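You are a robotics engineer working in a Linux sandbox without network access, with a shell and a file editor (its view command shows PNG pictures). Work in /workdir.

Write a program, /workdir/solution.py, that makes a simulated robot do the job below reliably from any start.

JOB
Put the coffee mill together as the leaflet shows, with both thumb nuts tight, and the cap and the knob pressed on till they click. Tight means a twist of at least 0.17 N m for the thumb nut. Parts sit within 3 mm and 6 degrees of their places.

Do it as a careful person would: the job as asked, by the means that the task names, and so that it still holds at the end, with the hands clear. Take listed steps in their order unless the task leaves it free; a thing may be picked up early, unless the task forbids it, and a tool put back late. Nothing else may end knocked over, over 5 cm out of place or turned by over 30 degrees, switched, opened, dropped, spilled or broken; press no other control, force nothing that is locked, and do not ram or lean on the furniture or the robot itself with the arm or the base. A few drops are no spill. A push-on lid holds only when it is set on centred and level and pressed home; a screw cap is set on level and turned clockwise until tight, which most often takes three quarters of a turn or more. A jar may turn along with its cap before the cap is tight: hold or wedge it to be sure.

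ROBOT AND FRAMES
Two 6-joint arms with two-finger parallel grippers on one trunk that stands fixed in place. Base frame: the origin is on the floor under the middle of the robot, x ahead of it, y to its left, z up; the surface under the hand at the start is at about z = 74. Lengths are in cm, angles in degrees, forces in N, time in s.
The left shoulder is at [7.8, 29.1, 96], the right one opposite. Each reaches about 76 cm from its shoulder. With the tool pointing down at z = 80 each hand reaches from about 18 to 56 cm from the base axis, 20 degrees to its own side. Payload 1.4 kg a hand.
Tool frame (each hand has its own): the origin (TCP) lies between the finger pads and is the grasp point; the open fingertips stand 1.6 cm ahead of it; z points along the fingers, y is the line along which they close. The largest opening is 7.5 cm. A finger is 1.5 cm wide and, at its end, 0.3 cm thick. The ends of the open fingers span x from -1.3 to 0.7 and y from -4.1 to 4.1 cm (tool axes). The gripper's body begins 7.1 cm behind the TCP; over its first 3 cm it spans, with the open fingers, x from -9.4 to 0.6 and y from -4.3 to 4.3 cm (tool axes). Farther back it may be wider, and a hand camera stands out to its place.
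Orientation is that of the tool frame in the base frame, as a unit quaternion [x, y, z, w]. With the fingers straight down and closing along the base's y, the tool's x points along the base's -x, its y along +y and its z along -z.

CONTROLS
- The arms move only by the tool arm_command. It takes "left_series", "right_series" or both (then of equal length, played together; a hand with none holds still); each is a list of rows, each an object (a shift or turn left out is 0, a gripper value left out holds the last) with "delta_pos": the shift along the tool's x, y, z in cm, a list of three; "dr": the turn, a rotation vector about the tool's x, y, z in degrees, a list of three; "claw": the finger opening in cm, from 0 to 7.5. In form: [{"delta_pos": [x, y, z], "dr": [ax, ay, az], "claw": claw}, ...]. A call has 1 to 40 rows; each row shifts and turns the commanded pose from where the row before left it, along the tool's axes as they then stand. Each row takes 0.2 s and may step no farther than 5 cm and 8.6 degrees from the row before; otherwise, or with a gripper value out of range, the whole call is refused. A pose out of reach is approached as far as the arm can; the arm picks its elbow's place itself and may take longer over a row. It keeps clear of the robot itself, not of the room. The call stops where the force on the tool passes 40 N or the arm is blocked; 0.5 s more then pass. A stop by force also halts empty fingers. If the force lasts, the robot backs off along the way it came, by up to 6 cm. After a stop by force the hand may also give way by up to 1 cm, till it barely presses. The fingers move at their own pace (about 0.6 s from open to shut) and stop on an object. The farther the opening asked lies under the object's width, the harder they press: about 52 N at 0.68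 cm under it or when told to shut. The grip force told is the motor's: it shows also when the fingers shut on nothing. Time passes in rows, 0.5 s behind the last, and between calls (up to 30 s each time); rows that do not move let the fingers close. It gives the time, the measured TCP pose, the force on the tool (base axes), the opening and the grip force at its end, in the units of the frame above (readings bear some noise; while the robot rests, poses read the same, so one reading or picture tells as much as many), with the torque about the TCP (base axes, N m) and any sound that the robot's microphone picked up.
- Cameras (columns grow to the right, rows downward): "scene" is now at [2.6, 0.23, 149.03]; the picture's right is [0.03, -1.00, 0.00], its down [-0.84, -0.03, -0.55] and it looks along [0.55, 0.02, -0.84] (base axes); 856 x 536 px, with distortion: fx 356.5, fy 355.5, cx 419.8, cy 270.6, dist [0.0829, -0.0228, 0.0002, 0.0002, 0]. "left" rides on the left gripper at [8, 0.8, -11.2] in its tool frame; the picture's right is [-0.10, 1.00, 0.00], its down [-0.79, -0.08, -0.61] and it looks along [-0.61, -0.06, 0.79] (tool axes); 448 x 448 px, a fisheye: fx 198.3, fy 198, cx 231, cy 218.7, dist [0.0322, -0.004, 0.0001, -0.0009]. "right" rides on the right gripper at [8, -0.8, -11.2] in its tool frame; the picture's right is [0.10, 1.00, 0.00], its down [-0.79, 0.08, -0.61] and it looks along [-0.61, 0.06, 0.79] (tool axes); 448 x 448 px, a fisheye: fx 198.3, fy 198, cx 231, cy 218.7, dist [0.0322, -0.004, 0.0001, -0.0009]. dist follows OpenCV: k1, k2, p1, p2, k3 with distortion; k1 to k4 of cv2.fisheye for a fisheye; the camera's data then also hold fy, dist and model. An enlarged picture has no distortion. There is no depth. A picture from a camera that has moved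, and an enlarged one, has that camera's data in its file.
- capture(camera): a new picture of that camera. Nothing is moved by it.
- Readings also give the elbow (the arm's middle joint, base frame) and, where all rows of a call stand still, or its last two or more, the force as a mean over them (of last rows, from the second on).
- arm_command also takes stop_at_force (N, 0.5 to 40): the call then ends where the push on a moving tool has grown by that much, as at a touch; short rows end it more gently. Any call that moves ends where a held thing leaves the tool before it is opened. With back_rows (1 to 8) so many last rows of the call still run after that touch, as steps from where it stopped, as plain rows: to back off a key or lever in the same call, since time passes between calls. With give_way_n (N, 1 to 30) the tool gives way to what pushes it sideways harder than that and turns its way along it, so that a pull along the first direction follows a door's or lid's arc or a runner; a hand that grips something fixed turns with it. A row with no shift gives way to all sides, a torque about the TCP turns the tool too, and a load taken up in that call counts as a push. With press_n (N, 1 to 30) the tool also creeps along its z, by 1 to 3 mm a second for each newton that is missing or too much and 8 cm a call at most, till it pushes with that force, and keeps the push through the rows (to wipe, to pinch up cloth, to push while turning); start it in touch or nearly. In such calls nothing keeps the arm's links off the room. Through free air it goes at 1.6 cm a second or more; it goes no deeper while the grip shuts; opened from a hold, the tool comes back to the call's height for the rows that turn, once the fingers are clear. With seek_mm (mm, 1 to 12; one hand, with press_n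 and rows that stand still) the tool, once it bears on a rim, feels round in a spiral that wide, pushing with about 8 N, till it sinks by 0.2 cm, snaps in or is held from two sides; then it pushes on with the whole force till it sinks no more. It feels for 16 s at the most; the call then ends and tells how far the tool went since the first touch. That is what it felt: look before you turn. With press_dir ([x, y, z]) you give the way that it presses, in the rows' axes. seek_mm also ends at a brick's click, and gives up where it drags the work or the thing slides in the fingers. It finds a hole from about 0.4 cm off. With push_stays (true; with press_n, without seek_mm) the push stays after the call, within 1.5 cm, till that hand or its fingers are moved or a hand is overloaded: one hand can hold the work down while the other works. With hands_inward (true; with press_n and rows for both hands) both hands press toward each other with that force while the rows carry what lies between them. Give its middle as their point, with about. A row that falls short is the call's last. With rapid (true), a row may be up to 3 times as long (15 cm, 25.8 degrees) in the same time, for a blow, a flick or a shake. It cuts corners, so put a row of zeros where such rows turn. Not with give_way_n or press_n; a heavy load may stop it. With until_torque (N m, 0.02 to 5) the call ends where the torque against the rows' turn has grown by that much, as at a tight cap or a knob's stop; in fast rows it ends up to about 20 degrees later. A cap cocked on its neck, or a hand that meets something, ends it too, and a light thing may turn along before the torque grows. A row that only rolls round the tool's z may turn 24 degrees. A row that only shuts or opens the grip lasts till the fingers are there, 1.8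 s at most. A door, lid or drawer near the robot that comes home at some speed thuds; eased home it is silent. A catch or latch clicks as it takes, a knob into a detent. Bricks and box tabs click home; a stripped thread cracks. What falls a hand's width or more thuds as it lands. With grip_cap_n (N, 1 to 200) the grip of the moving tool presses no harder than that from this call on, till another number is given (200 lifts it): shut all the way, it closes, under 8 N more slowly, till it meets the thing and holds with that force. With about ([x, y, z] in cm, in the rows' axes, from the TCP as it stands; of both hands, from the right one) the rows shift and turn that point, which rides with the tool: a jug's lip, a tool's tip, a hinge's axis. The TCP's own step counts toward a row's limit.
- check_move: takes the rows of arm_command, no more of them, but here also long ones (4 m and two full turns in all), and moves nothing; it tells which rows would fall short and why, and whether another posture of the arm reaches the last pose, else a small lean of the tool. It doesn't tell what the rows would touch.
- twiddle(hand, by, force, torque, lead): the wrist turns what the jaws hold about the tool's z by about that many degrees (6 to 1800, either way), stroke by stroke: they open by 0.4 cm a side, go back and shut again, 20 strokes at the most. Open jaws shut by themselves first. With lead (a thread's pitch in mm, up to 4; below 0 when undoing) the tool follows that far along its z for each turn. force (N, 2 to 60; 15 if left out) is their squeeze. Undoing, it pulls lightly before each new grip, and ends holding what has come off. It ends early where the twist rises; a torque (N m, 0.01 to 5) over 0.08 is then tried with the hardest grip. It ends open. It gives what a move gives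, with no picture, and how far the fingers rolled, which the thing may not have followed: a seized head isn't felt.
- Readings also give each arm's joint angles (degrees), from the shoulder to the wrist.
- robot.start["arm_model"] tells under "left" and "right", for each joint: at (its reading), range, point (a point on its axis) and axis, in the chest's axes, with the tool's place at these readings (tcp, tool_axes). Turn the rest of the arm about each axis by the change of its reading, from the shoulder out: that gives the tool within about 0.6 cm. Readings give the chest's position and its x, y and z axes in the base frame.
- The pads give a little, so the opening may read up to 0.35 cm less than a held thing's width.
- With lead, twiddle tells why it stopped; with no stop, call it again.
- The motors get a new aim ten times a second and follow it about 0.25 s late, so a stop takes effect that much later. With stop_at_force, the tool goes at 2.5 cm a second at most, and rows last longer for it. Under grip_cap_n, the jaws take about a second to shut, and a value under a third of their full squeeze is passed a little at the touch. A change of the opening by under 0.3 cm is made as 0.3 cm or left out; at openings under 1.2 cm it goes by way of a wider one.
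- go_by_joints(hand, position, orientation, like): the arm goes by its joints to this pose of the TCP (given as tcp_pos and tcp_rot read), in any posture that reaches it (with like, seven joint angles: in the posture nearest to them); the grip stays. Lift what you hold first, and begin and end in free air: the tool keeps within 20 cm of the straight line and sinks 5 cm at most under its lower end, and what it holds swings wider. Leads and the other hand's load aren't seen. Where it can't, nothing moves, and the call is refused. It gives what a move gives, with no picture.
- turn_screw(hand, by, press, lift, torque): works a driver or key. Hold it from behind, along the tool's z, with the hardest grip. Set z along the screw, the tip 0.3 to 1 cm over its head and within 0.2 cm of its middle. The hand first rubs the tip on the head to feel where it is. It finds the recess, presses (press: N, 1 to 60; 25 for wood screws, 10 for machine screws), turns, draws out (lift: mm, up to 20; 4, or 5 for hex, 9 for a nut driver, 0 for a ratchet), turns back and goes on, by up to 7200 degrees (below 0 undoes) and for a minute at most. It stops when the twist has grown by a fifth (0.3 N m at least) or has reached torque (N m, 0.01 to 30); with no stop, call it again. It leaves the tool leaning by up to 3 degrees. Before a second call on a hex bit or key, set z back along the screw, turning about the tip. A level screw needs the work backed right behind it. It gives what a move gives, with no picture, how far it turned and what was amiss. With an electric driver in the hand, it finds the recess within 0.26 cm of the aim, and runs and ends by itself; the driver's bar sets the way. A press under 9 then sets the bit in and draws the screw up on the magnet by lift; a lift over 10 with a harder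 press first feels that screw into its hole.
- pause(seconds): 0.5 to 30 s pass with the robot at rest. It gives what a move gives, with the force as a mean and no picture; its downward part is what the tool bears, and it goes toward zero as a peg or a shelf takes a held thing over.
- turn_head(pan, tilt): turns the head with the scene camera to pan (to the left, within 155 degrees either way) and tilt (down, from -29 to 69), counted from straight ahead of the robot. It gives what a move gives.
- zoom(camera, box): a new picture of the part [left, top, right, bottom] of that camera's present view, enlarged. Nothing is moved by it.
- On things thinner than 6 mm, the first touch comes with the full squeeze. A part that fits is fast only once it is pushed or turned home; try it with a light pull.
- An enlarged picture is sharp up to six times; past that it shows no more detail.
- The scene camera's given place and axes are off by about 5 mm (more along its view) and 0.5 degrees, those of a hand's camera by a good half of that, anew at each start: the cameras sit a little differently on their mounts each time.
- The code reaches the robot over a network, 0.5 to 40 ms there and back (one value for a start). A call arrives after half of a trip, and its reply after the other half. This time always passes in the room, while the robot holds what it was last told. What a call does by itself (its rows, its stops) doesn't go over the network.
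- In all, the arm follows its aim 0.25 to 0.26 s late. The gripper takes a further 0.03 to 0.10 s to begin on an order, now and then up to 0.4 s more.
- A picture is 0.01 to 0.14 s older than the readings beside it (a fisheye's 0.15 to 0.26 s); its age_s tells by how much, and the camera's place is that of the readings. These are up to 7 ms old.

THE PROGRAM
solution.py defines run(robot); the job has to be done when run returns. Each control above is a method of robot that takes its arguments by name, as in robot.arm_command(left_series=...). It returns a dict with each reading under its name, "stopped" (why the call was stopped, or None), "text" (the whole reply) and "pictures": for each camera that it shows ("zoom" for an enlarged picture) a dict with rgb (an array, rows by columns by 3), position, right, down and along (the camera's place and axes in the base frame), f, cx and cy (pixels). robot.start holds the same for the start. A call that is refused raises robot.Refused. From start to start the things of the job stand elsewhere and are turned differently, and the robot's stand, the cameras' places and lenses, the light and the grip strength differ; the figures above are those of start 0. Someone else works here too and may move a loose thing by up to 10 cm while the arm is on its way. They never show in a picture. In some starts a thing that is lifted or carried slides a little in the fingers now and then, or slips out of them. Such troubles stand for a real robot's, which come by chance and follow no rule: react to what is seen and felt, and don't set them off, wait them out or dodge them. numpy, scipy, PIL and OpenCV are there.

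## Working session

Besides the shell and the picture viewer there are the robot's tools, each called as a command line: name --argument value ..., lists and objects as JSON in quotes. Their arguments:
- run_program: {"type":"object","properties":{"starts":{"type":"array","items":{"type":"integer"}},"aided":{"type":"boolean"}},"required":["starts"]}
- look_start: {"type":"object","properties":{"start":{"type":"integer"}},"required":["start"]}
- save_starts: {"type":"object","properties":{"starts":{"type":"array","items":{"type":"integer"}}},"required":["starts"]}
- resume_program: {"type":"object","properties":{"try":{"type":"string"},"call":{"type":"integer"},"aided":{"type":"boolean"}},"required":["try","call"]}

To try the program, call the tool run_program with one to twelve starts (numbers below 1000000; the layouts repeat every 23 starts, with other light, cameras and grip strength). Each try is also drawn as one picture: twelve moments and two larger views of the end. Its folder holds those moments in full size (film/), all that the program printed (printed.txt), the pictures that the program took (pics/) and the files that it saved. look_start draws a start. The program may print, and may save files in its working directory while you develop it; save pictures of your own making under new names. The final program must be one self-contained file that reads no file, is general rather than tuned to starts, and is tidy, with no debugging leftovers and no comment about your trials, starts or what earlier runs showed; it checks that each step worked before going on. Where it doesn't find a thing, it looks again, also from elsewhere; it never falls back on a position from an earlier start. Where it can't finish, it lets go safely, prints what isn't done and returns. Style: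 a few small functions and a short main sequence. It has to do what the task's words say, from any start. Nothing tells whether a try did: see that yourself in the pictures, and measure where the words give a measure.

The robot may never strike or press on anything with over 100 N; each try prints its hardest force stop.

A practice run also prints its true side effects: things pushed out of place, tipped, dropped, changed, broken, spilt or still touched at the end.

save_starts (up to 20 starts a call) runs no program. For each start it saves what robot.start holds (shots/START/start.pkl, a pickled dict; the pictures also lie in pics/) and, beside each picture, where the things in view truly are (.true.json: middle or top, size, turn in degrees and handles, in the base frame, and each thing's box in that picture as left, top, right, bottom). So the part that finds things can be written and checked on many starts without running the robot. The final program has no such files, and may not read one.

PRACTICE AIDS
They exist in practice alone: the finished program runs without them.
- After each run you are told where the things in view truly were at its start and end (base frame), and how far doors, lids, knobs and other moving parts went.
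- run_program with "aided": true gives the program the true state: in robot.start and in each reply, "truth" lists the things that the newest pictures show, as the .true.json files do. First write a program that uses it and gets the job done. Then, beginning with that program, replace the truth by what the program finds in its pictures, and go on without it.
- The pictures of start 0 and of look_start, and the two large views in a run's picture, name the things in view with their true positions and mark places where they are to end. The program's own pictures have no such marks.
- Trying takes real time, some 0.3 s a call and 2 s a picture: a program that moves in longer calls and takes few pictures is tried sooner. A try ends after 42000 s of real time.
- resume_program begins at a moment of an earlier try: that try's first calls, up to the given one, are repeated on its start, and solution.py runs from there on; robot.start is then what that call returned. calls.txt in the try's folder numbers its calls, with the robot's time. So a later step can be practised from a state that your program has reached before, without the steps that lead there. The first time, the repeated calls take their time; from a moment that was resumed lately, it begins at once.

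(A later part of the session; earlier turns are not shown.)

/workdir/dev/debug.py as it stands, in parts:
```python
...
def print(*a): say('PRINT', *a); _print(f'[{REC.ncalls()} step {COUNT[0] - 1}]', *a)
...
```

```bash
cd /workdir && sed -n 1,54p src/f_plan.py; sed -n 100,452p src/f_plan.py
```

```text
# ---------------------------------------------------------------- how each part is gripped, and where it goes

ROUND = range(0, 360, 15)
LEANS = (-20, -10, 0, 10, 20, 28, 35, 41, 46, 50, 56)
ALONG_SPOKES = (-30, -15, 0, 15, 30, 150, 165, 180, 195, 210)
FLAT = (64, 72, 80, 88)  # leans for a part that has fallen on its side


@dataclass
class Grip:
    pose: np.ndarray  # of the tool, in the part's frame
    width: float
    dislike: float
    lying_only: bool = False  # it serves to turn a fallen part round on the table


def grip_pose(point, heading, lean):
    """The tool with the lowest edge of its fingertips level with a point, and their faces about it."""
    slant = np.sin(np.radians(lean))
    return shift(*point) @ turn(z=heading) @ hand_pose([0.8 * slant - 0.15, 0, 0.6 * abs(slant)], 0, lean)


def grips(point, width, headings=ROUND, dislike=0, leans=LEANS):
    return [Grip(grip_pose(point, heading, lean), width, dislike + abs(lean - 20) / 3) for heading in headings for lean in leans]


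GRIPS = {
    "case": [grip for side in ROUND[::6] for grip in grips(carry(turn(z=side), (4.3, 0, DECK - 1.3)), 4.6, (side - 90, side + 90))],
    "shaft": grips((0, 0, 9.2), 0.89, leans=LEANS + FLAT),
    "ring": grips((0, 0, 1.8), 4.03, leans=LEANS + FLAT),
    "hopper": [grip for lean in LEANS for height in [np.interp(lean, (0, 10, 28, 50), (3.15, 2.8, 2.8, 3.15))]
               for grip in grips((0, 0, height), 1.9, ALONG_SPOKES, 6 * (height - 2.8), [lean])]
    + [grip for end in (0, 180) for angle in (-40, -20, 20, 40)
       for grip in grips(carry(turn(z=end + angle), (3.44, 0, 3.4)), 0.31, [end + angle - 90 * np.sign(angle)], 25)],
    "nut": grips((0, 0, 0.45), 2.35, leans=LEANS + FLAT),
    "lid": grips((0, 0, 0.95), 2.4),
    "spacer": grips((0, 0, 0.12), 1.8, leans=LEANS + FLAT),
    "crank": grips((0, 0, 0.15), 1.78, (0, 180)) + grips((8.21, 0, 1.1), 0.58, ROUND, 25, LEANS + FLAT),
    "cap": grips((0, 0, 0.2), 1.57, leans=LEANS + FLAT),
    "knob": grips((0, 0, 1.7), 2.9, leans=LEANS + FLAT),
    "drawer": grips((0, -4.1, 1.1), 6.29, [90], -3, LEANS[-5:]) + grips((0, 1.5, 1.6), 5.49, (90, 270), 10)
    + grips((0, 5.9, 2), 0.33, (0, 180), 25, LEANS[:-4]),
}


def lying_grips(kind, along, height, width, length=None):
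    """Grips across a fallen part, so far from its middle and with the fingertips at a height; and grips on its two ends."""
    return [Grip(inv(at_rest(kind, fall)) @ grip_pose((along, 0, height), heading, lean), size, 20 + abs(lean - 10) / 3, True)
            for fall in FALLS[kind] for heading, size in zip(ROUND[::6], [width, length if tilt(fall) < 135 else None] * 2)
            if size for lean in (-30, *LEANS)]


for _kind, *_sizes in [("shaft", -4.9, 0.6, 1.6), ("shaft", -0.6, 0.1, 0.89), ("shaft", 3.6, 0.1, 0.89),
                       ("ring", 0, 1.2, 4.03, 2.8), ("nut", 0.1, 0.35, 2.35, 1.39), ("spacer", 0, 0.15, 1.8, 1.02),
    """How far (cm) a hand stays from the table, the robot's stand and its own arm's foot."""
    body, flanks = poses[..., :3, :] @ BODY, poses[..., :3:2, :] @ FLANKS
    x, y, z = np.moveaxis(body, -2, 0)
    foot = np.maximum(np.hypot(x - SHOULDER[side][0], y - SHOULDER[side][1]), z - SHOULDER[side][2]) - ARM_FOOT
    stand = [np.maximum(part[..., 0, :] - STAND_FRONT, part[..., -1, :] - STAND_TOP) for part in (body, flanks)]
    return np.min([gaps.min(-1) for gaps in (z - TABLE, foot, *stand)], 0)


def comfort(side, poses):
    """What an arm has to spare at tool poses: degrees at its joints, or fifths of a cm of its berth."""
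    q = joints(side, poses)
    spare = np.minimum((q - LOWEST) * [1, 1, 0.5, 1, 1, 1], HIGHEST - q).min(-1)
    spare = np.array(np.minimum(spare, ACROSS + np.sign(SHOULDER[side][1]) * q[..., 0]))
    spare[spare > 0] = np.minimum(spare[spare > 0], 5 * berth(side, poses[spare > 0]))
    return spare


def comforts(side, ways, kind):
    """The least comfort along each of a part's ways (rows) in each of its grips (columns)."""
    def along(parts):
        tools = parts @ poses
        barred = np.where(parts[..., 2, 2] > 0.7, lying_only, np.abs(tools[..., 2, 1]) > 0.15)
        return (comfort(side, tools) - 999 * barred).min(0)

    poses, lying_only = np.array([grip.pose for grip in GRIPS[kind]]), np.array([grip.lying_only for grip in GRIPS[kind]])
    return np.array([along(way[:, None]) for way in np.array(ways)])


def room(side, q, hand, points):
    """How far an arm, with these blocks for its hand, stays from the points."""
    frames = joint_frames(side, q)
    return min(clearance(blocks, frames[k], points) for blocks, k in ((GRIPPER + hand, 6), (WRIST_SHAPE, 3), (FOREARM_SHAPE, 2)))


def free(side, poses, width, points):
    """Whether an arm keeps clear of the points at these tool poses; its fingertips may come close from above."""
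    tips, roots = fingers(width)[::2], fingers(width)[1::2]
    return all(room(side, joints(side, pose), roots, points) > 0.5 and clearance(tips, shift(z=0.7) @ pose, points) > 0.3
               for pose in poses)


def best_way(ways, width, points, least=ENOUGH):
    """The arm and the number of the most comfortable way (a row of tool poses) that is free; or None."""
    choices = [(spare, side, k) for side in SHOULDER for k, spare in enumerate(comfort(side, ways).min(1)) if spare > least]
    return next(((side, k) for _, side, k in sorted(choices, reverse=True) if free(side, ways[k], width, points)), None)


def opening(grip):
    return min(grip.width + 1.5, 7.5)


def hover(thing, grip):
    """How far the tool has to rise from a grip for its fingertips to be above the thing."""
    return thing.points[:, 2].max() - carry(thing.pose @ grip.pose, [(0.6, 0, 1.6), (-0.6, 0, 1.6)])[:, 2].min() + 0.5


def plan_carry(thing, ways, points, least=ENOUGH):
    """The arm, the grip and the number of the way that suit best to pick a thing up and put it in; or None."""
    choices, blocked = [], set()
    for side in SHOULDER:
        picks, puts = comforts(side, [[thing.pose]], thing.kind), comforts(side, ways, thing.kind)
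        values = np.minimum(picks, puts).clip(0, 25) + (picks + puts) / 20 - [grip.dislike for grip in GRIPS[thing.kind]]
        choices += [(values[k, n], side, n, k) for k, n in np.argwhere(np.minimum(picks, puts) > least)]
    for _, side, n, k in sorted(choices, reverse=True):
        grip = GRIPS[thing.kind][n]
        lifts = [shift(z=z) for z in (0, hover(thing, grip) + 2.5, *[9, 15] * (least >= ENOUGH))] @ thing.pose @ grip.pose
        if (side, n) in blocked or comfort(side, lifts[:2]).min() < least or not free(side, lifts, opening(grip) + 0.6, points):
            blocked.add((side, n))
        elif free(side, np.array(ways[k]) @ grip.pose, grip.width + 0.8, points):
            return side, grip, k


def pickable(thing, others):
    return plan_carry(thing, [[thing.pose]], points_of(others, thing), 1) is not None


def ways_to_lay(thing):
    """How a part may be set down: as it rests now, or tipped so far that it drops onto its next face towards upright."""
    rest = rest_of(thing)
    if not lying(thing) or thing.kind == "shaft":
        return [rest]
    return [rest, at_rest(thing.kind, turn(*rotvec(rest) * (1 - 72 / tilt(rest))))]


def free_spots(thing, others, table):
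    """Poses in which a thing could be set down on the table among the others, and the room (cm) around each."""
    lays = np.array(ways_to_lay(thing))
    spots = np.array([standing(x, y, angle) for x in range(26, 62, 3) for y in range(-57, 58, 3)
                      if table.margin([x, y]) > 2 for angle in ROUND[::2]])
    covered = np.unique(np.vstack([carry(lay, SURFACE[thing.kind])[:, :2] for lay in lays]).round(), axis=0)
    covered = (spots[:, :2, :2] @ covered.T + spots[:, :2, 3:]).swapaxes(1, 2)
    gaps = KDTree(points_of(others)[:, :2]).query(covered, distance_upper_bound=6)[0]
    gaps = np.minimum(gaps, table.margin(covered) - 4 * lying(thing)).min(1).clip(0, 6)
    return (spots[gaps > 2, None] @ lays).reshape(-1, 4, 4), gaps[gaps > 2].repeat(len(lays))


def plan_stopover(thing, ways, others, mill, barred, table):
    """The arm, the grip and a spot in no other part's way, from which a part gets onto a mill in one move or two; or None."""
    def ease_of(spots, ends):
        both = np.array([np.minimum(comforts(side, spots[:, None], thing.kind), comforts(side, ends, thing.kind).max(0))
                         for side in SHOULDER])
        return np.where(both > 0, both.clip(0, 20) - [grip.dislike for grip in GRIPS[thing.kind]], -999).max((0, 2))

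    spots, gaps = free_spots(thing, [*others, mill, *barred], table)
    values = 3 * gaps - 0.2 * norm(spots[:, :3, 3] - place(thing.pose), axis=1) + ease_of(spots, [[thing.pose]])
    later = [mill] + [other for other in others if other.kind != "case"]
    waiting = [other for other in later if other.kind in SEATS and pickable(other, later)]
    for _ in range(2):
        totals = values + ease_of(spots, ways)
        order = np.argsort(-totals)[:min(700, np.sum(totals > -500))]
        for spot in spots[order[::len(order) // 100 + 1]]:
            moved = Thing(thing.kind, spot)
            if plan_carry(moved, ways, points_of(later)) and all(pickable(other, [moved, *later]) for other in waiting):
                plan = plan_carry(thing, [[spot]], points_of(others)) or plan_carry(thing, [[spot]], points_of(others), 1)
                if plan:
                    return *plan[:2], spot
        onward = free_spots(thing, [mill], table)[0]
        ways = onward[np.argsort(-ease_of(onward, ways))[:200:5], None]


def plan_draw(thing, others, table):
    """The arm and the tool poses that draw a part to where a grip gets at it: from behind if it has fallen, else by its top."""
    for aside in sorted(range(-180, 180, 20), key=abs):
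        lane = standing(*thing.middle[:2], outward(nearer(thing.middle), thing.middle) + aside)
        own, stops = carry(inv(lane), thing.points), np.array([lane @ shift(-back) for back in range(9)])
        if lying(thing):
            tip = own[np.abs(own[:, 1]) < 1, 0].max() + 0.8, 0, 0.4
            tools = [hand_pose(tip, heading, lean) @ turn(z=roll) for heading in ROUND[::3] for lean in (10, 25, 40) for roll in (0, 90, -90)]
        else:
            tip = 1.9 if thing.kind == "ring" else 0.6, 0, own[norm(own[:, :2], axis=1) < 2, 2].max() + 0.3
            tools = [hand_pose(tip, 0, lean) @ turn(z=roll) for lean in (50, 55, 60, 65) for roll in (90, -90)]
        track = [Thing(thing.kind, stop @ inv(lane) @ thing.pose) for stop in stops[1:]]
        swept_over = points_of(track)[:, :2]
        if table.margin(swept_over).min() > 1 + 3 * lying(thing) and KDTree(points_of(others)[:, :2]).query(swept_over)[0].min() > 0.45:
            ways = np.array([stops @ tool for tool in tools if not lying(thing) or clearance(fingers(0.3), tool, own) > 0])
            choice = len(ways) and pickable(track[-2], others) and best_way(ways, 0.3, points_of(others), 1)
            if choice:
                return choice[0], ways[choice[1]]
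    raise Trouble(f"no arm can pick up the {thing.kind}")


# ---------------------------------------------------------------- ways through free air


def raised(side, q, hand, level):
    """A posture like this one, with the hand's blocks above a level if the arm reaches that high."""
    pose = tool_pose(side, q)
    rise = level - carry(pose, corners(GRIPPER + hand))[:, 2].min()
    return q.clip(LOWEST, HIGHEST) if rise <= 0 else joints(side, shift(z=rise) @ pose).clip(LOWEST + 4, HIGHEST - 4)


def through(side, postures, pace):
    """A smooth row of postures, so many cm apart, that passes close by the given ones."""
    tips = np.array([place(tool_pose(side, q)) for q in postures])
    ways = np.r_[0, np.cumsum(np.maximum(np.abs(np.diff(postures, axis=0)).max(1) / 2, norm(np.diff(tips, axis=0), axis=1)))]
    stops = np.linspace(0, ways[-1], int(ways[-1] / pace) + 2)
    path = np.pad(np.transpose([np.interp(stops, ways, angles) for angles in np.transpose(postures)]), ((1, 3), (0, 0)), "edge")
    return ndimage.convolve1d(path, [0.3, 0.4, 0.3], 0)


def cheapest_path(end, sizes, toll):
    """The cells of a grid, from its origin to an end, with the least sum of toll times way (A*); or None."""
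    queue, done = [(0, 0, [(0, 0, 0)])], set()
    while queue:
        _, cost, path = heapq.heappop(queue)
        if path[-1] == end:
            return path
        if path[-1] not in done:
            done.add(path[-1])
            for step in itertools.product((0, 1), (-1, 0, 1), (-1, 0, 1)):
                cell = tuple(map(sum, zip(path[-1], step)))
                if cell not in done and cell[0] <= end[0] and toll(*cell) < np.inf:
                    total = cost + toll(*cell) * norm(sizes * step)
                    heapq.heappush(queue, (total + 3 * norm(sizes * cell - sizes * end), total, [*path, cell]))


def route(side, start, goal, hand, points, load, table):
    """Postures from one to another that keep clear by rising or drawing aside. A load goes upright, low and over bare table."""
    def posture(k, aside, rise):
        q, up = np.linspace(start, goal, count + 1)[k], np.linspace(first[2], last[2] - [0, 0, 0, 2 * rises], count + 1)[k]
        pose = tool_pose(side, q)
        righting = bool(load) * np.degrees(np.cross(pose[:3, :3] @ up[:3], [0, 0, 1]))
        way = carry(turn(z=across if load else q[0]), (-3.5 * aside, 0, up[3] + 2 * rise - pose[2, 3]))
        return joints(side, nudged(pose, np.r_[way, righting]))

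    @functools.cache
    def toll(k, aside, rise):
        if not (-3 <= aside <= 6 and TABLE < first[2, 3] + 2 * rise < max(first[2, 3], last[2, 3], TABLE + 32) + 4):
            return np.inf
        wanted = posture(k, aside, rise)
        q = wanted.clip(LOWEST + 2, HIGHEST - 2)
        height, free_room = spare(q)
        dislike = height / 3 + norm(q - wanted) + 2 * max(4 - bare(q), 0) if load else max(9 - height, 0) / 2
        return 1 + 7 * (3 - free_room)**2 + dislike if free_room > least else np.inf

    def bare(q):
        below = carry(tool_pose(side, q), carried)[:, :2]
        return min(covered.query(below, distance_upper_bound=4)[0].min(), table.margin(below.mean(0)) - 2)

    def spare(q):
        pose = tool_pose(side, q)
        height = carry(pose, outermost)[:, 2].min() - TABLE
        return height, min(room(side, q, hand, points), berth(side, pose), height)

    first, last, outermost = tool_pose(side, start), tool_pose(side, goal), corners(hand)
    covered, carried = KDTree(points[:, :2]), load and load.points[::10]
    across = bearing(gap(first, last)) + np.copysign(90, start[0] - goal[0])
    count, rises = len(through(side, np.linspace(start, goal, 8), 3.5)) - 5, round((last[2, 3] - first[2, 3]) / 2)
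    least = min(spare(start)[1], spare(goal)[1], 1.4) - 0.2
    path = cheapest_path((count, 0, rises), np.array([3.5, 3.5, 2]), toll)
    if not path:
        raise Trouble(f"the {side} arm finds no free way")
    between = [posture(*cell).clip(LOWEST + 2, HIGHEST - 2) for cell in path[1:-1]]
    return through(side, [start, *between, goal], 1.5 if load else 3.2)


def viewpoint(side, target, aside, lean, reach):
    """A tool pose high over the table, within a reach of the shoulder, from which the hand's camera sees a point."""
    away, heading = norm(target[:2] - SHOULDER[side][:2]), outward(side, target)
    swing = np.clip(heading - aside * 0.15, -100, 100)
    tips = carry(standing(*SHOULDER[side][:2], swing),
                 [(out, 0, target[2] - TABLE + 9) for out in np.arange(max(min(reach, away - 6), 30), 15, -2)])
    poses = np.array([hand_pose(tip, heading + aside, lean + more) for more in (0, 10, 20, 30) for tip in tips])
    return poses[np.argmax(comfort(side, poses) > ENOUGH + 4)]


# ---------------------------------------------------------------- choosing where to build the mill


def seated(kind):
    """A part as it is to sit on the case."""
    if kind == "case":
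        return Thing(kind, np.eye(4))
    return Thing(kind, seated(SEATS[kind].base).pose @ SEATS[kind].places[0])


def mill_before(kind, site):
    """The mill as it will stand at a site when a part's turn has come."""
    return Thing("case", site, [seated(earlier) for earlier in list(SEATS)[:list(SEATS).index(kind)]])


def open_places(mill, kind):
    """The places for a kind of part that are still empty."""
    taken = [place(part.pose) for part in mill.parts if part.kind == kind]
    return sorted(SEATS[kind].places, key=lambda spot: sum(norm(place(spot) - at) for at in taken))[len(taken):]


def ways_in(kind, base, places):
    """For each of the places on a base, and each turn: a part's pose when it is home, and before it slides there."""
    seat = SEATS[kind]
    return np.array([[base @ seat.before(distance) @ spot @ turn(z=angle) for distance in (0, seat.way + 1.5)]
                     for spot in places for angle in seat.turns])


def clear_of(poses, width, *kinds):
    """Which of these tool poses, in the case's frame, keep the hand clear of some of the mill's parts."""
    hand, points = fingers(width) + GRIPPER, np.vstack([seated(kind).points for kind in kinds])
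    points = points[points[:, 2] > DECK + 1]
    return np.reshape([clearance(hand, pose, points) > 0.6 for pose in poses.reshape(-1, 4, 4)], poses.shape[:-2])


STROKES = np.array([[grip_pose((0, 0, 0.4), -heading, lean) for heading in range(0, 360, 10)] for lean in (20, 10, 30, 0, 40)])
STROKE_FREE = clear_of(shift(5, 5, 10) @ STROKES, 3.3, "shaft", "hopper")
PINCHES = np.array([[hand_pose((PIN, 0, 2), heading, 90) @ turn(z=roll) @ shift(0.4, 0, 1.3 - back) for back in (0, 4.5)]
                    for roll in (90, -90) for heading in range(40, 321, 10)])
PINCHES = PINCHES[clear_of(seated("crank").pose @ PINCHES, 7, "case", "hopper", "lid", "shaft", "cap").all(1)]
PUSHES = np.array([[hand_pose((0, SHUT - 6.06 - out, 3.2), heading, lean) @ shift(0.55) for out in (0, 4.5)]
                   for heading in (90, 75, 105, 60, 120) for lean in (42, 38)])
PRESSES = np.array([[[turn(z=heading) @ hand_pose((-0.25, 0, 1.772 + height), 0, lean) @ shift(-0.626) for height in (-0.1, 0.4, 2)]
                     for heading in ROUND] for lean in (10, 20, 26, 32, 41)])
DRAWER_LANE = box((-3.5, 3.5), (-21, -6), (0, 6))


def stroke_lengths(side, nut):
    """For a nut whose -x -y side is the shaft's: the degrees that a stroke can turn from each of its starts."""
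    usable = (comfort(side, nut @ shift(z=2) @ STROKES) > ENOUGH) & STROKE_FREE
    return 10 * (usable[:, (np.arange(36)[:, None] + np.arange(19)) % 36].cumprod(-1).sum(-1) - 1)


def workable(site, points, least):
    """Whether every step can be done on a mill that stands there, among these points that stay."""
    def held(kind):
        ways = ways_in(kind, site @ seated(SEATS[kind].base).pose, SEATS[kind].places)[:2]
        usual = np.array([grip.pose for grip in GRIPS[kind] if grip.dislike < 8])
        return (ways[:, None] @ usual[:, None]).reshape(-1, 2, 4, 4), GRIPS[kind][0].width + 1

    return clearance(DRAWER_LANE, site, points) > 1 and all(
        best_way(*work, points, least)
        for work in [(site @ PUSHES, 1), (site @ seated("crank").pose @ PINCHES, 7), *map(held, ("drawer", "crank", "hopper", "knob"))])


def swept(case, spot, thing):
    """How far a thing stays from the case while that slides to a spot and turns there."""
    points = thing.points[::7]
    points = points[points[:, 2] < TABLE + DECK + 2]
    stops = np.linspace(0, 1, 10)[:, None, None] * carry(inv(case.pose), [*spot, TABLE])
    sliding = np.abs(carry(inv(case.pose), points) - stops[1:])[..., :2].max(-1).min() - 6.8
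    return min(sliding, norm(points[:, :2] - spot, axis=1).min() - 9.6)


def behind(case):
    """The far end of the strip of table that the case hides from the head."""
    return place(case.pose)[:2] * (1 + 14 / norm(place(case.pose)[:2]))


def choose_site(case, loose, fixed, table, hiding):
    """The workable pose of the case that costs the least time for sliding it, clearing its way and turning the nuts.
    If it may be hiding a part, it is to leave that strip in sight."""
    stuck = [thing for thing in loose if thing.kind == "shaft" or not pickable(thing, [case, *loose, *fixed])]
    sites, costs = [standing(*place(case.pose)[:2], yaw(case.pose))], [0]
    for spot in itertools.product(range(32, 58, 2), range(-44, 24, 2)):
        if table.margin(spot) > 8.5 and all(swept(case, spot, thing) > 1.5 for thing in fixed + stuck):
            extra = sum(swept(case, spot, thing) < 1.5 or norm(SHOULDER[nearer(place(thing.pose))][:2] - spot) > 56 for thing in loose)
            for angle in range(0, 360, 10):
                if max(comfort(side, standing(*spot, angle) @ PUSHES).min(1).max() for side in SHOULDER) > ENOUGH:
                    sites.append(standing(*spot, angle))
                    costs.append(40 + 40 * extra + norm(gap(case.pose, sites[-1]) * [4, 4, 0, 0, 0, 0.6], 1))
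    costs = np.array(costs) + 150 * hiding * (22 - norm(np.array(sites)[:, :2, 3] - behind(case), axis=1)).clip(0)
    for half in 0, 180:
        nuts = np.array(sites) @ turn(z=half) @ SEATS["nut"].places[0]
        costs += 15000 / np.clip([max(stroke_lengths(side, nut).max() for side in SHOULDER) - 30 for nut in nuts], 1, None)
    shaft = next(thing for thing in loose if thing.kind == "shaft")
    for least, k in itertools.product((ENOUGH + 6, ENOUGH + 2), np.argsort(costs)):
        if costs[k] < 3000 and workable(sites[k], points_of(fixed), least):
            if plan_carry(shaft, ways_in("shaft", sites[k], SEATS["shaft"].places), Thing("case", sites[k]).points):
                return sites[k]
    raise Trouble("there is no place on the table where the arms can build the mill")


def nearer(point):
    return "left" if point[1] > 0 else "right"


def slide_way(start, site):
    slid = nudged(start, gap(start, site) * [1, 1, 0, 0, 0, 0])
    return np.array([start, *line(start, slid, 1), *line(slid, site, 2)])


def plan_slide(case, site, points):
    """The arm and the grip that slide and turn the case farthest towards the site, and the poses that it passes."""
    way, tall, choices = slide_way(case.pose, site), around(points[points[:, 2] > TABLE + 5], 1), []
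    for side in SHOULDER:
        for grip, spare in zip(GRIPS["case"], np.minimum.accumulate(comforts(side, way[:, None], "case")).T):
            if spare[1] > 2:
                count = np.sum(spare >= min(spare[1], ENOUGH))
                choices.append((3 * count + min(spare[count - 1], 20) - grip.dislike, side, grip, way[:count]))
    for _, side, grip, poses in sorted(choices, key=lambda choice: -choice[0]):
        above = np.array([shift(z=5.5) @ poses[0], shift(z=4.5) @ poses[-1]]) @ grip.pose
        if comfort(side, above).min() > 0 and free(side, poses[::2] @ grip.pose, grip.width, tall):
            return side, grip, poses
    raise Trouble("no arm can move the case")
```

```bash
cd /workdir && cat src/g_find.py
```

```text
# ---------------------------------------------------------------- finding things on the table


def overview(robot, skew, table):
    """A view of the whole table, put together from six enlarged pictures of the head's camera."""
    def enlarge(points):
        part = zoom(robot, "scene", skew @ pose, points)
        return Picture(part, skew @ camera_pose(part))

    robot.turn_head(pan=0, tilt=58)
    pose = camera_pose(robot.capture(camera="scene")["pictures"]["scene"])
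    whole = {"rgb": np.zeros((840, 2020, 3), np.uint8), "f": 1000, "cx": 1010, "cy": 430}
    for x, y in itertools.product((-0.66, 0.66, 0), (-0.21, 0.19)):
        tile = zoom(robot, "scene", pose, carry(pose, [[x, y - 0.235, 1], [x, y + 0.235, 1]]))
        warp = lens_matrix(whole) @ (inv(pose) @ camera_pose(tile))[:3, :3] @ inv(lens_matrix(tile))
        cv2.warpPerspective(tile["rgb"], warp, (2020, 840), whole["rgb"], borderMode=cv2.BORDER_TRANSPARENT)
    return View(Picture(whole, skew @ pose), enlarge, table)


def lens_matrix(data):
    return np.array([[data["f"], 0, data["cx"]], [0, data["f"], data["cy"]], [0, 0, 1]])


def silhouette(picture, shapes, low=(0, 0), size=None):
    """The pixels that the shapes cover, in the whole picture or in a part of it."""
    canvas = np.zeros((picture.size if size is None else size)[::-1], np.uint8)
    for shape, pose in shapes:
        for piece in shape.pieces:
            pixels = 8 * (picture.pixels(carry(pose, piece)) - low)
            cv2.fillConvexPoly(canvas, cv2.convexHull(pixels.astype(np.int32)), 1, shift=3)
    return canvas


def disc(radius):
    return cv2.getStructuringElement(cv2.MORPH_ELLIPSE, (2 * radius + 1,) * 2)


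def opened(mask, radius):
    return cv2.morphologyEx(np.uint8(mask), cv2.MORPH_OPEN, disc(radius))


def closed(mask, radius):
    return cv2.morphologyEx(np.uint8(mask), cv2.MORPH_CLOSE, disc(radius))


class Table:
    """The table's top: the smallest rectangle around some points on it."""

    def __init__(self, points):
        rectangle = cv2.minAreaRect(np.float32(points))
        self.size, self.sides = np.sort(rectangle[1]), ConvexHull(cv2.boxPoints(rectangle)).equations

    def margin(self, spots):
        return -(np.asarray(spots) @ self.sides[:, :2].T + self.sides[:, 2]).max(-1)


def find_table(spots, ahead, plain, off_colour):
    """The top of the table's size that the plain regions ahead make up. Sunlight may tint a part of it."""
    def within(limit):
        regions = cv2.connectedComponents(opened(plain & (off_colour < limit), 5))[1]
        sizes = np.bincount(regions[ahead], minlength=2)[1:]
        return Table(spots[np.isin(regions, 1 + np.flatnonzero(sizes >= 0.15 * sizes.max()))])

    return min(map(within, (0.08, 0.11, 0.14, 0.18, 0.23, 0.3)), key=lambda table: norm(table.size - TABLE_SIZE))


TINTS = {"case": (0.53, 0.3, -0.7), "lid": (0.56, 0.35, -0.8), "drawer": (0.3, 0.36, -0.45), "holder": (0.22, 0.35, -0.2),
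         "knob": (0.22, 0.35, 0), "hopper": (0.36, 0.78, -0.85), "nut": (0.37, 0.82, -0.9), "cap": (0.3, 0.7, -0.75),
         "ring": (0.02, 0, -1.1), "crank": (0.02, 0, -1.35), "shaft": (0.04, 0, -0.7), "spacer": (0.06, 0.1, -0.4),
         "leaflet": (0, 0, 0.3)}  # against the table, as logarithms: red over green, green over blue, and brightness
FOUND = 0.48  # the least rating
TURNS = {"case": range(0, 90, 8), "holder": range(0, 90, 10), "hopper": range(0, 180, 8), "crank": range(0, 360, 8),
         "drawer": range(0, 360, 10), "leaflet": range(-70, 71, 10)}


class View:
    """A picture of the table, with masks of the coloured things, the grey things and the print on it."""

    def __init__(self, picture, enlarge, table=None):
        self.picture, self.enlarge, self.hidden = picture, enlarge, []
        self.tints = np.log(picture.smooth + 5) @ np.float32([[1, 0, 1 / 3], [-1, 1, 1 / 3], [0, -1, 1 / 3]])
        spots = picture.on_level(np.moveaxis(np.indices(picture.size[::-1])[::-1], 0, -1), TABLE)[..., :2]
        ahead, warmth, light = (np.abs(spots - [48, 0]) < [22, 40]).all(-1), self.tints[..., :2].sum(-1), self.tints[..., 2]
        plain = (steps(light, 0.8) < 0.018) & (steps(warmth, 2) < 0.012)
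        warmth -= np.median(warmth[ahead & plain & (warmth < 0.6)])
        self.table = table or find_table(spots, ahead, plain, np.abs(cv2.blur(warmth, (7, 7))))
        self.open = np.float32(self.table.margin(spots[::4, ::4]) > -1.5).repeat(4, 0).repeat(4, 1) * (spots[..., 0] > STAND_FRONT + 1.6)
        dark, coloured = cv2.morphologyEx(light, cv2.MORPH_CLOSE, np.ones((70, 70))) - light > 0.9, warmth > 0.42
        grey = closed(dark | (steps(light, 0.8) > 0.04), 4) & ~coloured
        self.masks = {kind: coloured if tint[0] > 0.1 else grey for kind, tint in TINTS.items()}
        self.masks["leaflet"] = (steps(light, 0.8) > 0.025) | coloured

    def marks(self, kind):
        """For each pixel: 1 if it may show such a thing, -1 if not, and 0 if it is hidden or off the table."""
        mask = opened(closed(self.masks[kind] * self.open, 30), 50) if kind == "leaflet" else self.masks[kind]
        return np.where(mask, self.open, -self.open)

    def hide(self, shapes):
        self.open *= 1 - cv2.dilate(silhouette(self.picture, shapes), disc(3))
        self.hidden += shapes

    def stencil(self, thing):
        """Where a thing's box begins in the picture, the pixels of it that the thing covers, and a band around them."""
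        pixels = self.picture.pixels(corners(thing.shapes)).clip(-200, self.picture.size + 50)
        low, high = np.array([pixels.min(0) - 12, pixels.max(0) + 12], int)
        away = cv2.distanceTransform(1 - silhouette(self.picture, thing.shapes, low, high - low), cv2.DIST_L2, 3)
        return low, away == 0, (away > 2) & (away < 11)

    def match(self, thing, marks, reach):
        """Shifts a thing within a reach (pixels) to where its shape suits the marks best, and gives the score."""
        low, inside, band = self.stencil(thing)
        weights = np.float32(inside - band * min(1.0, inside.sum() / (band.sum() + 1)))
        scores = cv2.matchTemplate(cut(marks, low - reach, np.add(inside.shape[::-1], 2 * reach)), weights, cv2.TM_CCORR)
        middle = corners(thing.shapes).mean(0)
        moved = self.picture.on_level(self.picture.pixels(middle) + cv2.minMaxLoc(scores)[3] - reach, middle[2])
        thing.pose = shift(*moved - middle) @ thing.pose
        return scores.max() / min(inside.sum() + 1, 30000)

    def rate(self, thing):
        """Fits a thing to the edges, and tells how well (up to 1) its edges, its shape and its colour agree."""
        marks = self.marks(thing.kind)
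        self.match(thing, marks, 10)
        spread = [1, 1, 0.1, 1, 1, 3] if thing.kind == "leaflet" else [0.3, 0.3, 0.02, 0.1, 0.1, 5]
        fit = locate(thing.model, thing.pose, self.picture, spread, self.hidden)
        thing.pose = fit.pose
        low, inside, band = self.stencil(thing)
        tints, shown, marks = (cut(image, low, inside.shape[::-1]) for image in (self.tints, self.open, marks))
        own, beside = inside & (shown > 0), band & (marks < 0)
        if own.sum() <= 0.3 * inside.sum() or not beside.any():
            return 0
        off = np.median(tints[own], axis=0) - np.median(tints[beside], axis=0) - TINTS[thing.kind]
        shape = (marks[inside].mean() - marks[band].mean()) / 2 * (inside.sum() / own.sum())**0.5
        return (fit.share + shape) / 2 - np.sum((off * [1.6, 0.8, 0.25])**2)

    def candidates(self, kind, rest):
        """Rated things of a kind, at rest in one way, from the patches of marks that look most like that."""
        def good_turns(spot, size=(0, 0)):
            things = [Thing(kind, standing(*spot[:2], angle) @ rest) for angle in turns]
            reach = np.maximum(size, max(self.stencil(things[0])[1].shape)) // 2
            return leading([(self.match(thing, marks, reach), thing) for thing in things], 1 if kind == "leaflet" else 0.2)

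        marks, turns, found = self.marks(kind), ROUND if tilt(rest) else TURNS.get(kind, [0]), []
        for left, top, width, height, area in cv2.connectedComponentsWithStats(opened(marks > 0, 2))[2][1:]:
            spot = self.picture.on_level([left + width / 2, top + height / 2], TABLE + Thing(kind, rest).middle[2])
            if area > 0.15 * self.stencil(Thing(kind, standing(*spot[:2]) @ rest))[1].sum():
                found.append(good_turns(spot, [width, height])[0])
        things = [thing for _, rough in leading(found, 0.6)[:6] for _, thing in good_turns(place(rough.pose @ inv(rest)))]
        return [(self.rate(thing), thing) for thing in things]

    def look_closer(self, kind, spots, spread, doubted, taken=()):
        """The part, at rest near one of the spots and off the points that are taken, that explains the most edges; or None."""
        def evidence(fit):
            thing, shown = Thing(kind, fit.pose), fit.count / (len(picture.trace(MODEL[kind], fit.pose, (), 4)[0]) + 1)
            if shown < 0.25 or len(close_to(thing.middle[None], np.reshape(taken, (-1, 3)), 0.6)):
                return 0
            doubt = 0.05 * len(spots)**0.65 + distrust(thing, doubted) / 3 + 0.7 * max(0.65 - shown, 0)
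            return fit.count * (fit.share - LEAST_SHARE - doubt)

        lays = [turn(z=angle) @ rest for rest in rests(kind) for angle in ROUND[::2]]
        things = [Thing(kind, shift(*spot) @ lay) for spot in spots for lay in lays]
        picture = self.enlarge(around(np.vstack([corners(thing.shapes) for thing in things]), 1.5))
        best = max((locate(MODEL[kind], thing.pose, picture, [spread, spread, 0.02, 0.1, 0.1, 10], self.hidden) for thing in things), key=evidence)
        leaning = locate(MODEL[kind], shift(z=0.4) @ best.pose, picture, [0.4, 0.4, 0.2, 7, 7, 4], self.hidden)
        best = leaning if leaning.share > max(best.share, LEAST_SHARE) + 0.15 else best
        return Thing(kind, best.pose) if evidence(best) > 0 else None


def leading(scored, within):
    """Those pairs of a score and a thing that come within so much of the best, the best first."""
    scored = sorted(scored, key=lambda pair: -pair[0])
    return [pair for pair in scored if pair[0] > scored[0][0] - within]


def cut(image, low, size):
    return cv2.warpAffine(image, np.c_[np.eye(2), -low], tuple(size))


def steps(image, blur):
    """How steeply an image changes at its sharp edges; soft shadows count for little."""
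    steep = np.hypot(*np.gradient(cv2.GaussianBlur(image, (0, 0), blur)))
    return cv2.morphologyEx(steep, cv2.MORPH_TOPHAT, disc(int(3 + 2 * blur)))


def alike(thing, other):
    change = inv(thing.pose) @ other.pose
    turned_by = norm(rotvec(change)) if thing.kind in TURNS else tilt(change)
    return thing.kind == other.kind and norm(place(change)) < 1.2 and turned_by < 45


def overlap(thing, other):
    return KDTree(other.points).query(thing.points)[0].mean() < 1.2


def distrust(thing, doubted):
    """What is taken off a thing's rating. The leaflet is given credit, as it is seldom seen whole."""
    return 0.03 * lying(thing) + 0.12 * sum(alike(thing, other) for other in doubted) - 0.1 * (thing.kind == "leaflet")


def find(view, kinds, fallen=False, known=(), doubted=()):
    """The best-rated things of these kinds in a view, which then hides them. Known things stay unless better ones show."""
    rated = [(score - distrust(thing, doubted), thing) for kind in sorted(set(kinds)) for rest in rests(kind, fallen)[:2]
             for score, thing in view.candidates(kind, rest)]
    found, checked, kinds = [], {kind: [] for kind in kinds}, list(kinds)
    for score, thing in leading(rated + [(FOUND + 0.12, thing) for thing in known], 1):
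        if score < FOUND or thing.kind not in kinds or any(overlap(thing, other) for other in found + checked[thing.kind]):
            continue
        same = next((other for other in known if alike(thing, other)), None)
        if same:
            thing, same.pose = same, same.pose if askew(same) else thing.pose
        elif fallen:
            checked[thing.kind].append(thing)
            thing = view.look_closer(thing.kind, [(*place(thing.pose @ inv(rest_of(thing)))[:2], TABLE)], 0.5, doubted)
        if thing:
            found.append(thing)
            kinds.remove(thing.kind)
            view.hide(thing.shapes)
    return found


def face_case(case, pictures):
    """Gives the case the quarter turn with which its edges and its yellow name plate suit the pictures best."""
    def support(angle, picture):
        fit = locate(case.model, case.pose @ turn(z=angle), picture, [0.5, 0.5, 0.5, 0.5, 0.5, 2])
        points = carry(fit.pose, [(x, -5.82, z) for x in np.linspace(-2, 2, 9) for z in (6.4, 5.6)])
        pixels = picture.pixels(points).astype(int)
        if len(in_sight(points, place(picture.pose), posed(case.model, fit.pose))) < len(points) or (pixels % picture.size != pixels).any():
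            return fit.count * (fit.share - 0.4)
        plate, wood = np.median((np.log(picture.smooth[pixels[:, 1], pixels[:, 0]] + 5) @ [-1, 2, -1]).reshape(-1, 2), axis=0)
        return fit.count * (fit.share - 0.4 + np.clip(plate - wood - 0.35, -0.1, 0.3))

    case.pose = case.pose @ turn(z=max(ROUND[::6], key=lambda angle: sum(support(angle, picture) for picture in pictures)))
```

```bash
cd /workdir && cp -r src old/src_v15 && cp solution.py old/solution_062.py && python -c "
import importlib.util,time
t=time.time(); s=importlib.util.spec_from_file_location('s','/workdir/solution.py'); m=importlib.util.module_from_spec(s); import sys; sys.modules['s']=m; s.loader.exec_module(m); print('import ok',round(time.time()-t,1))"
```

```text
import ok 0.6
```

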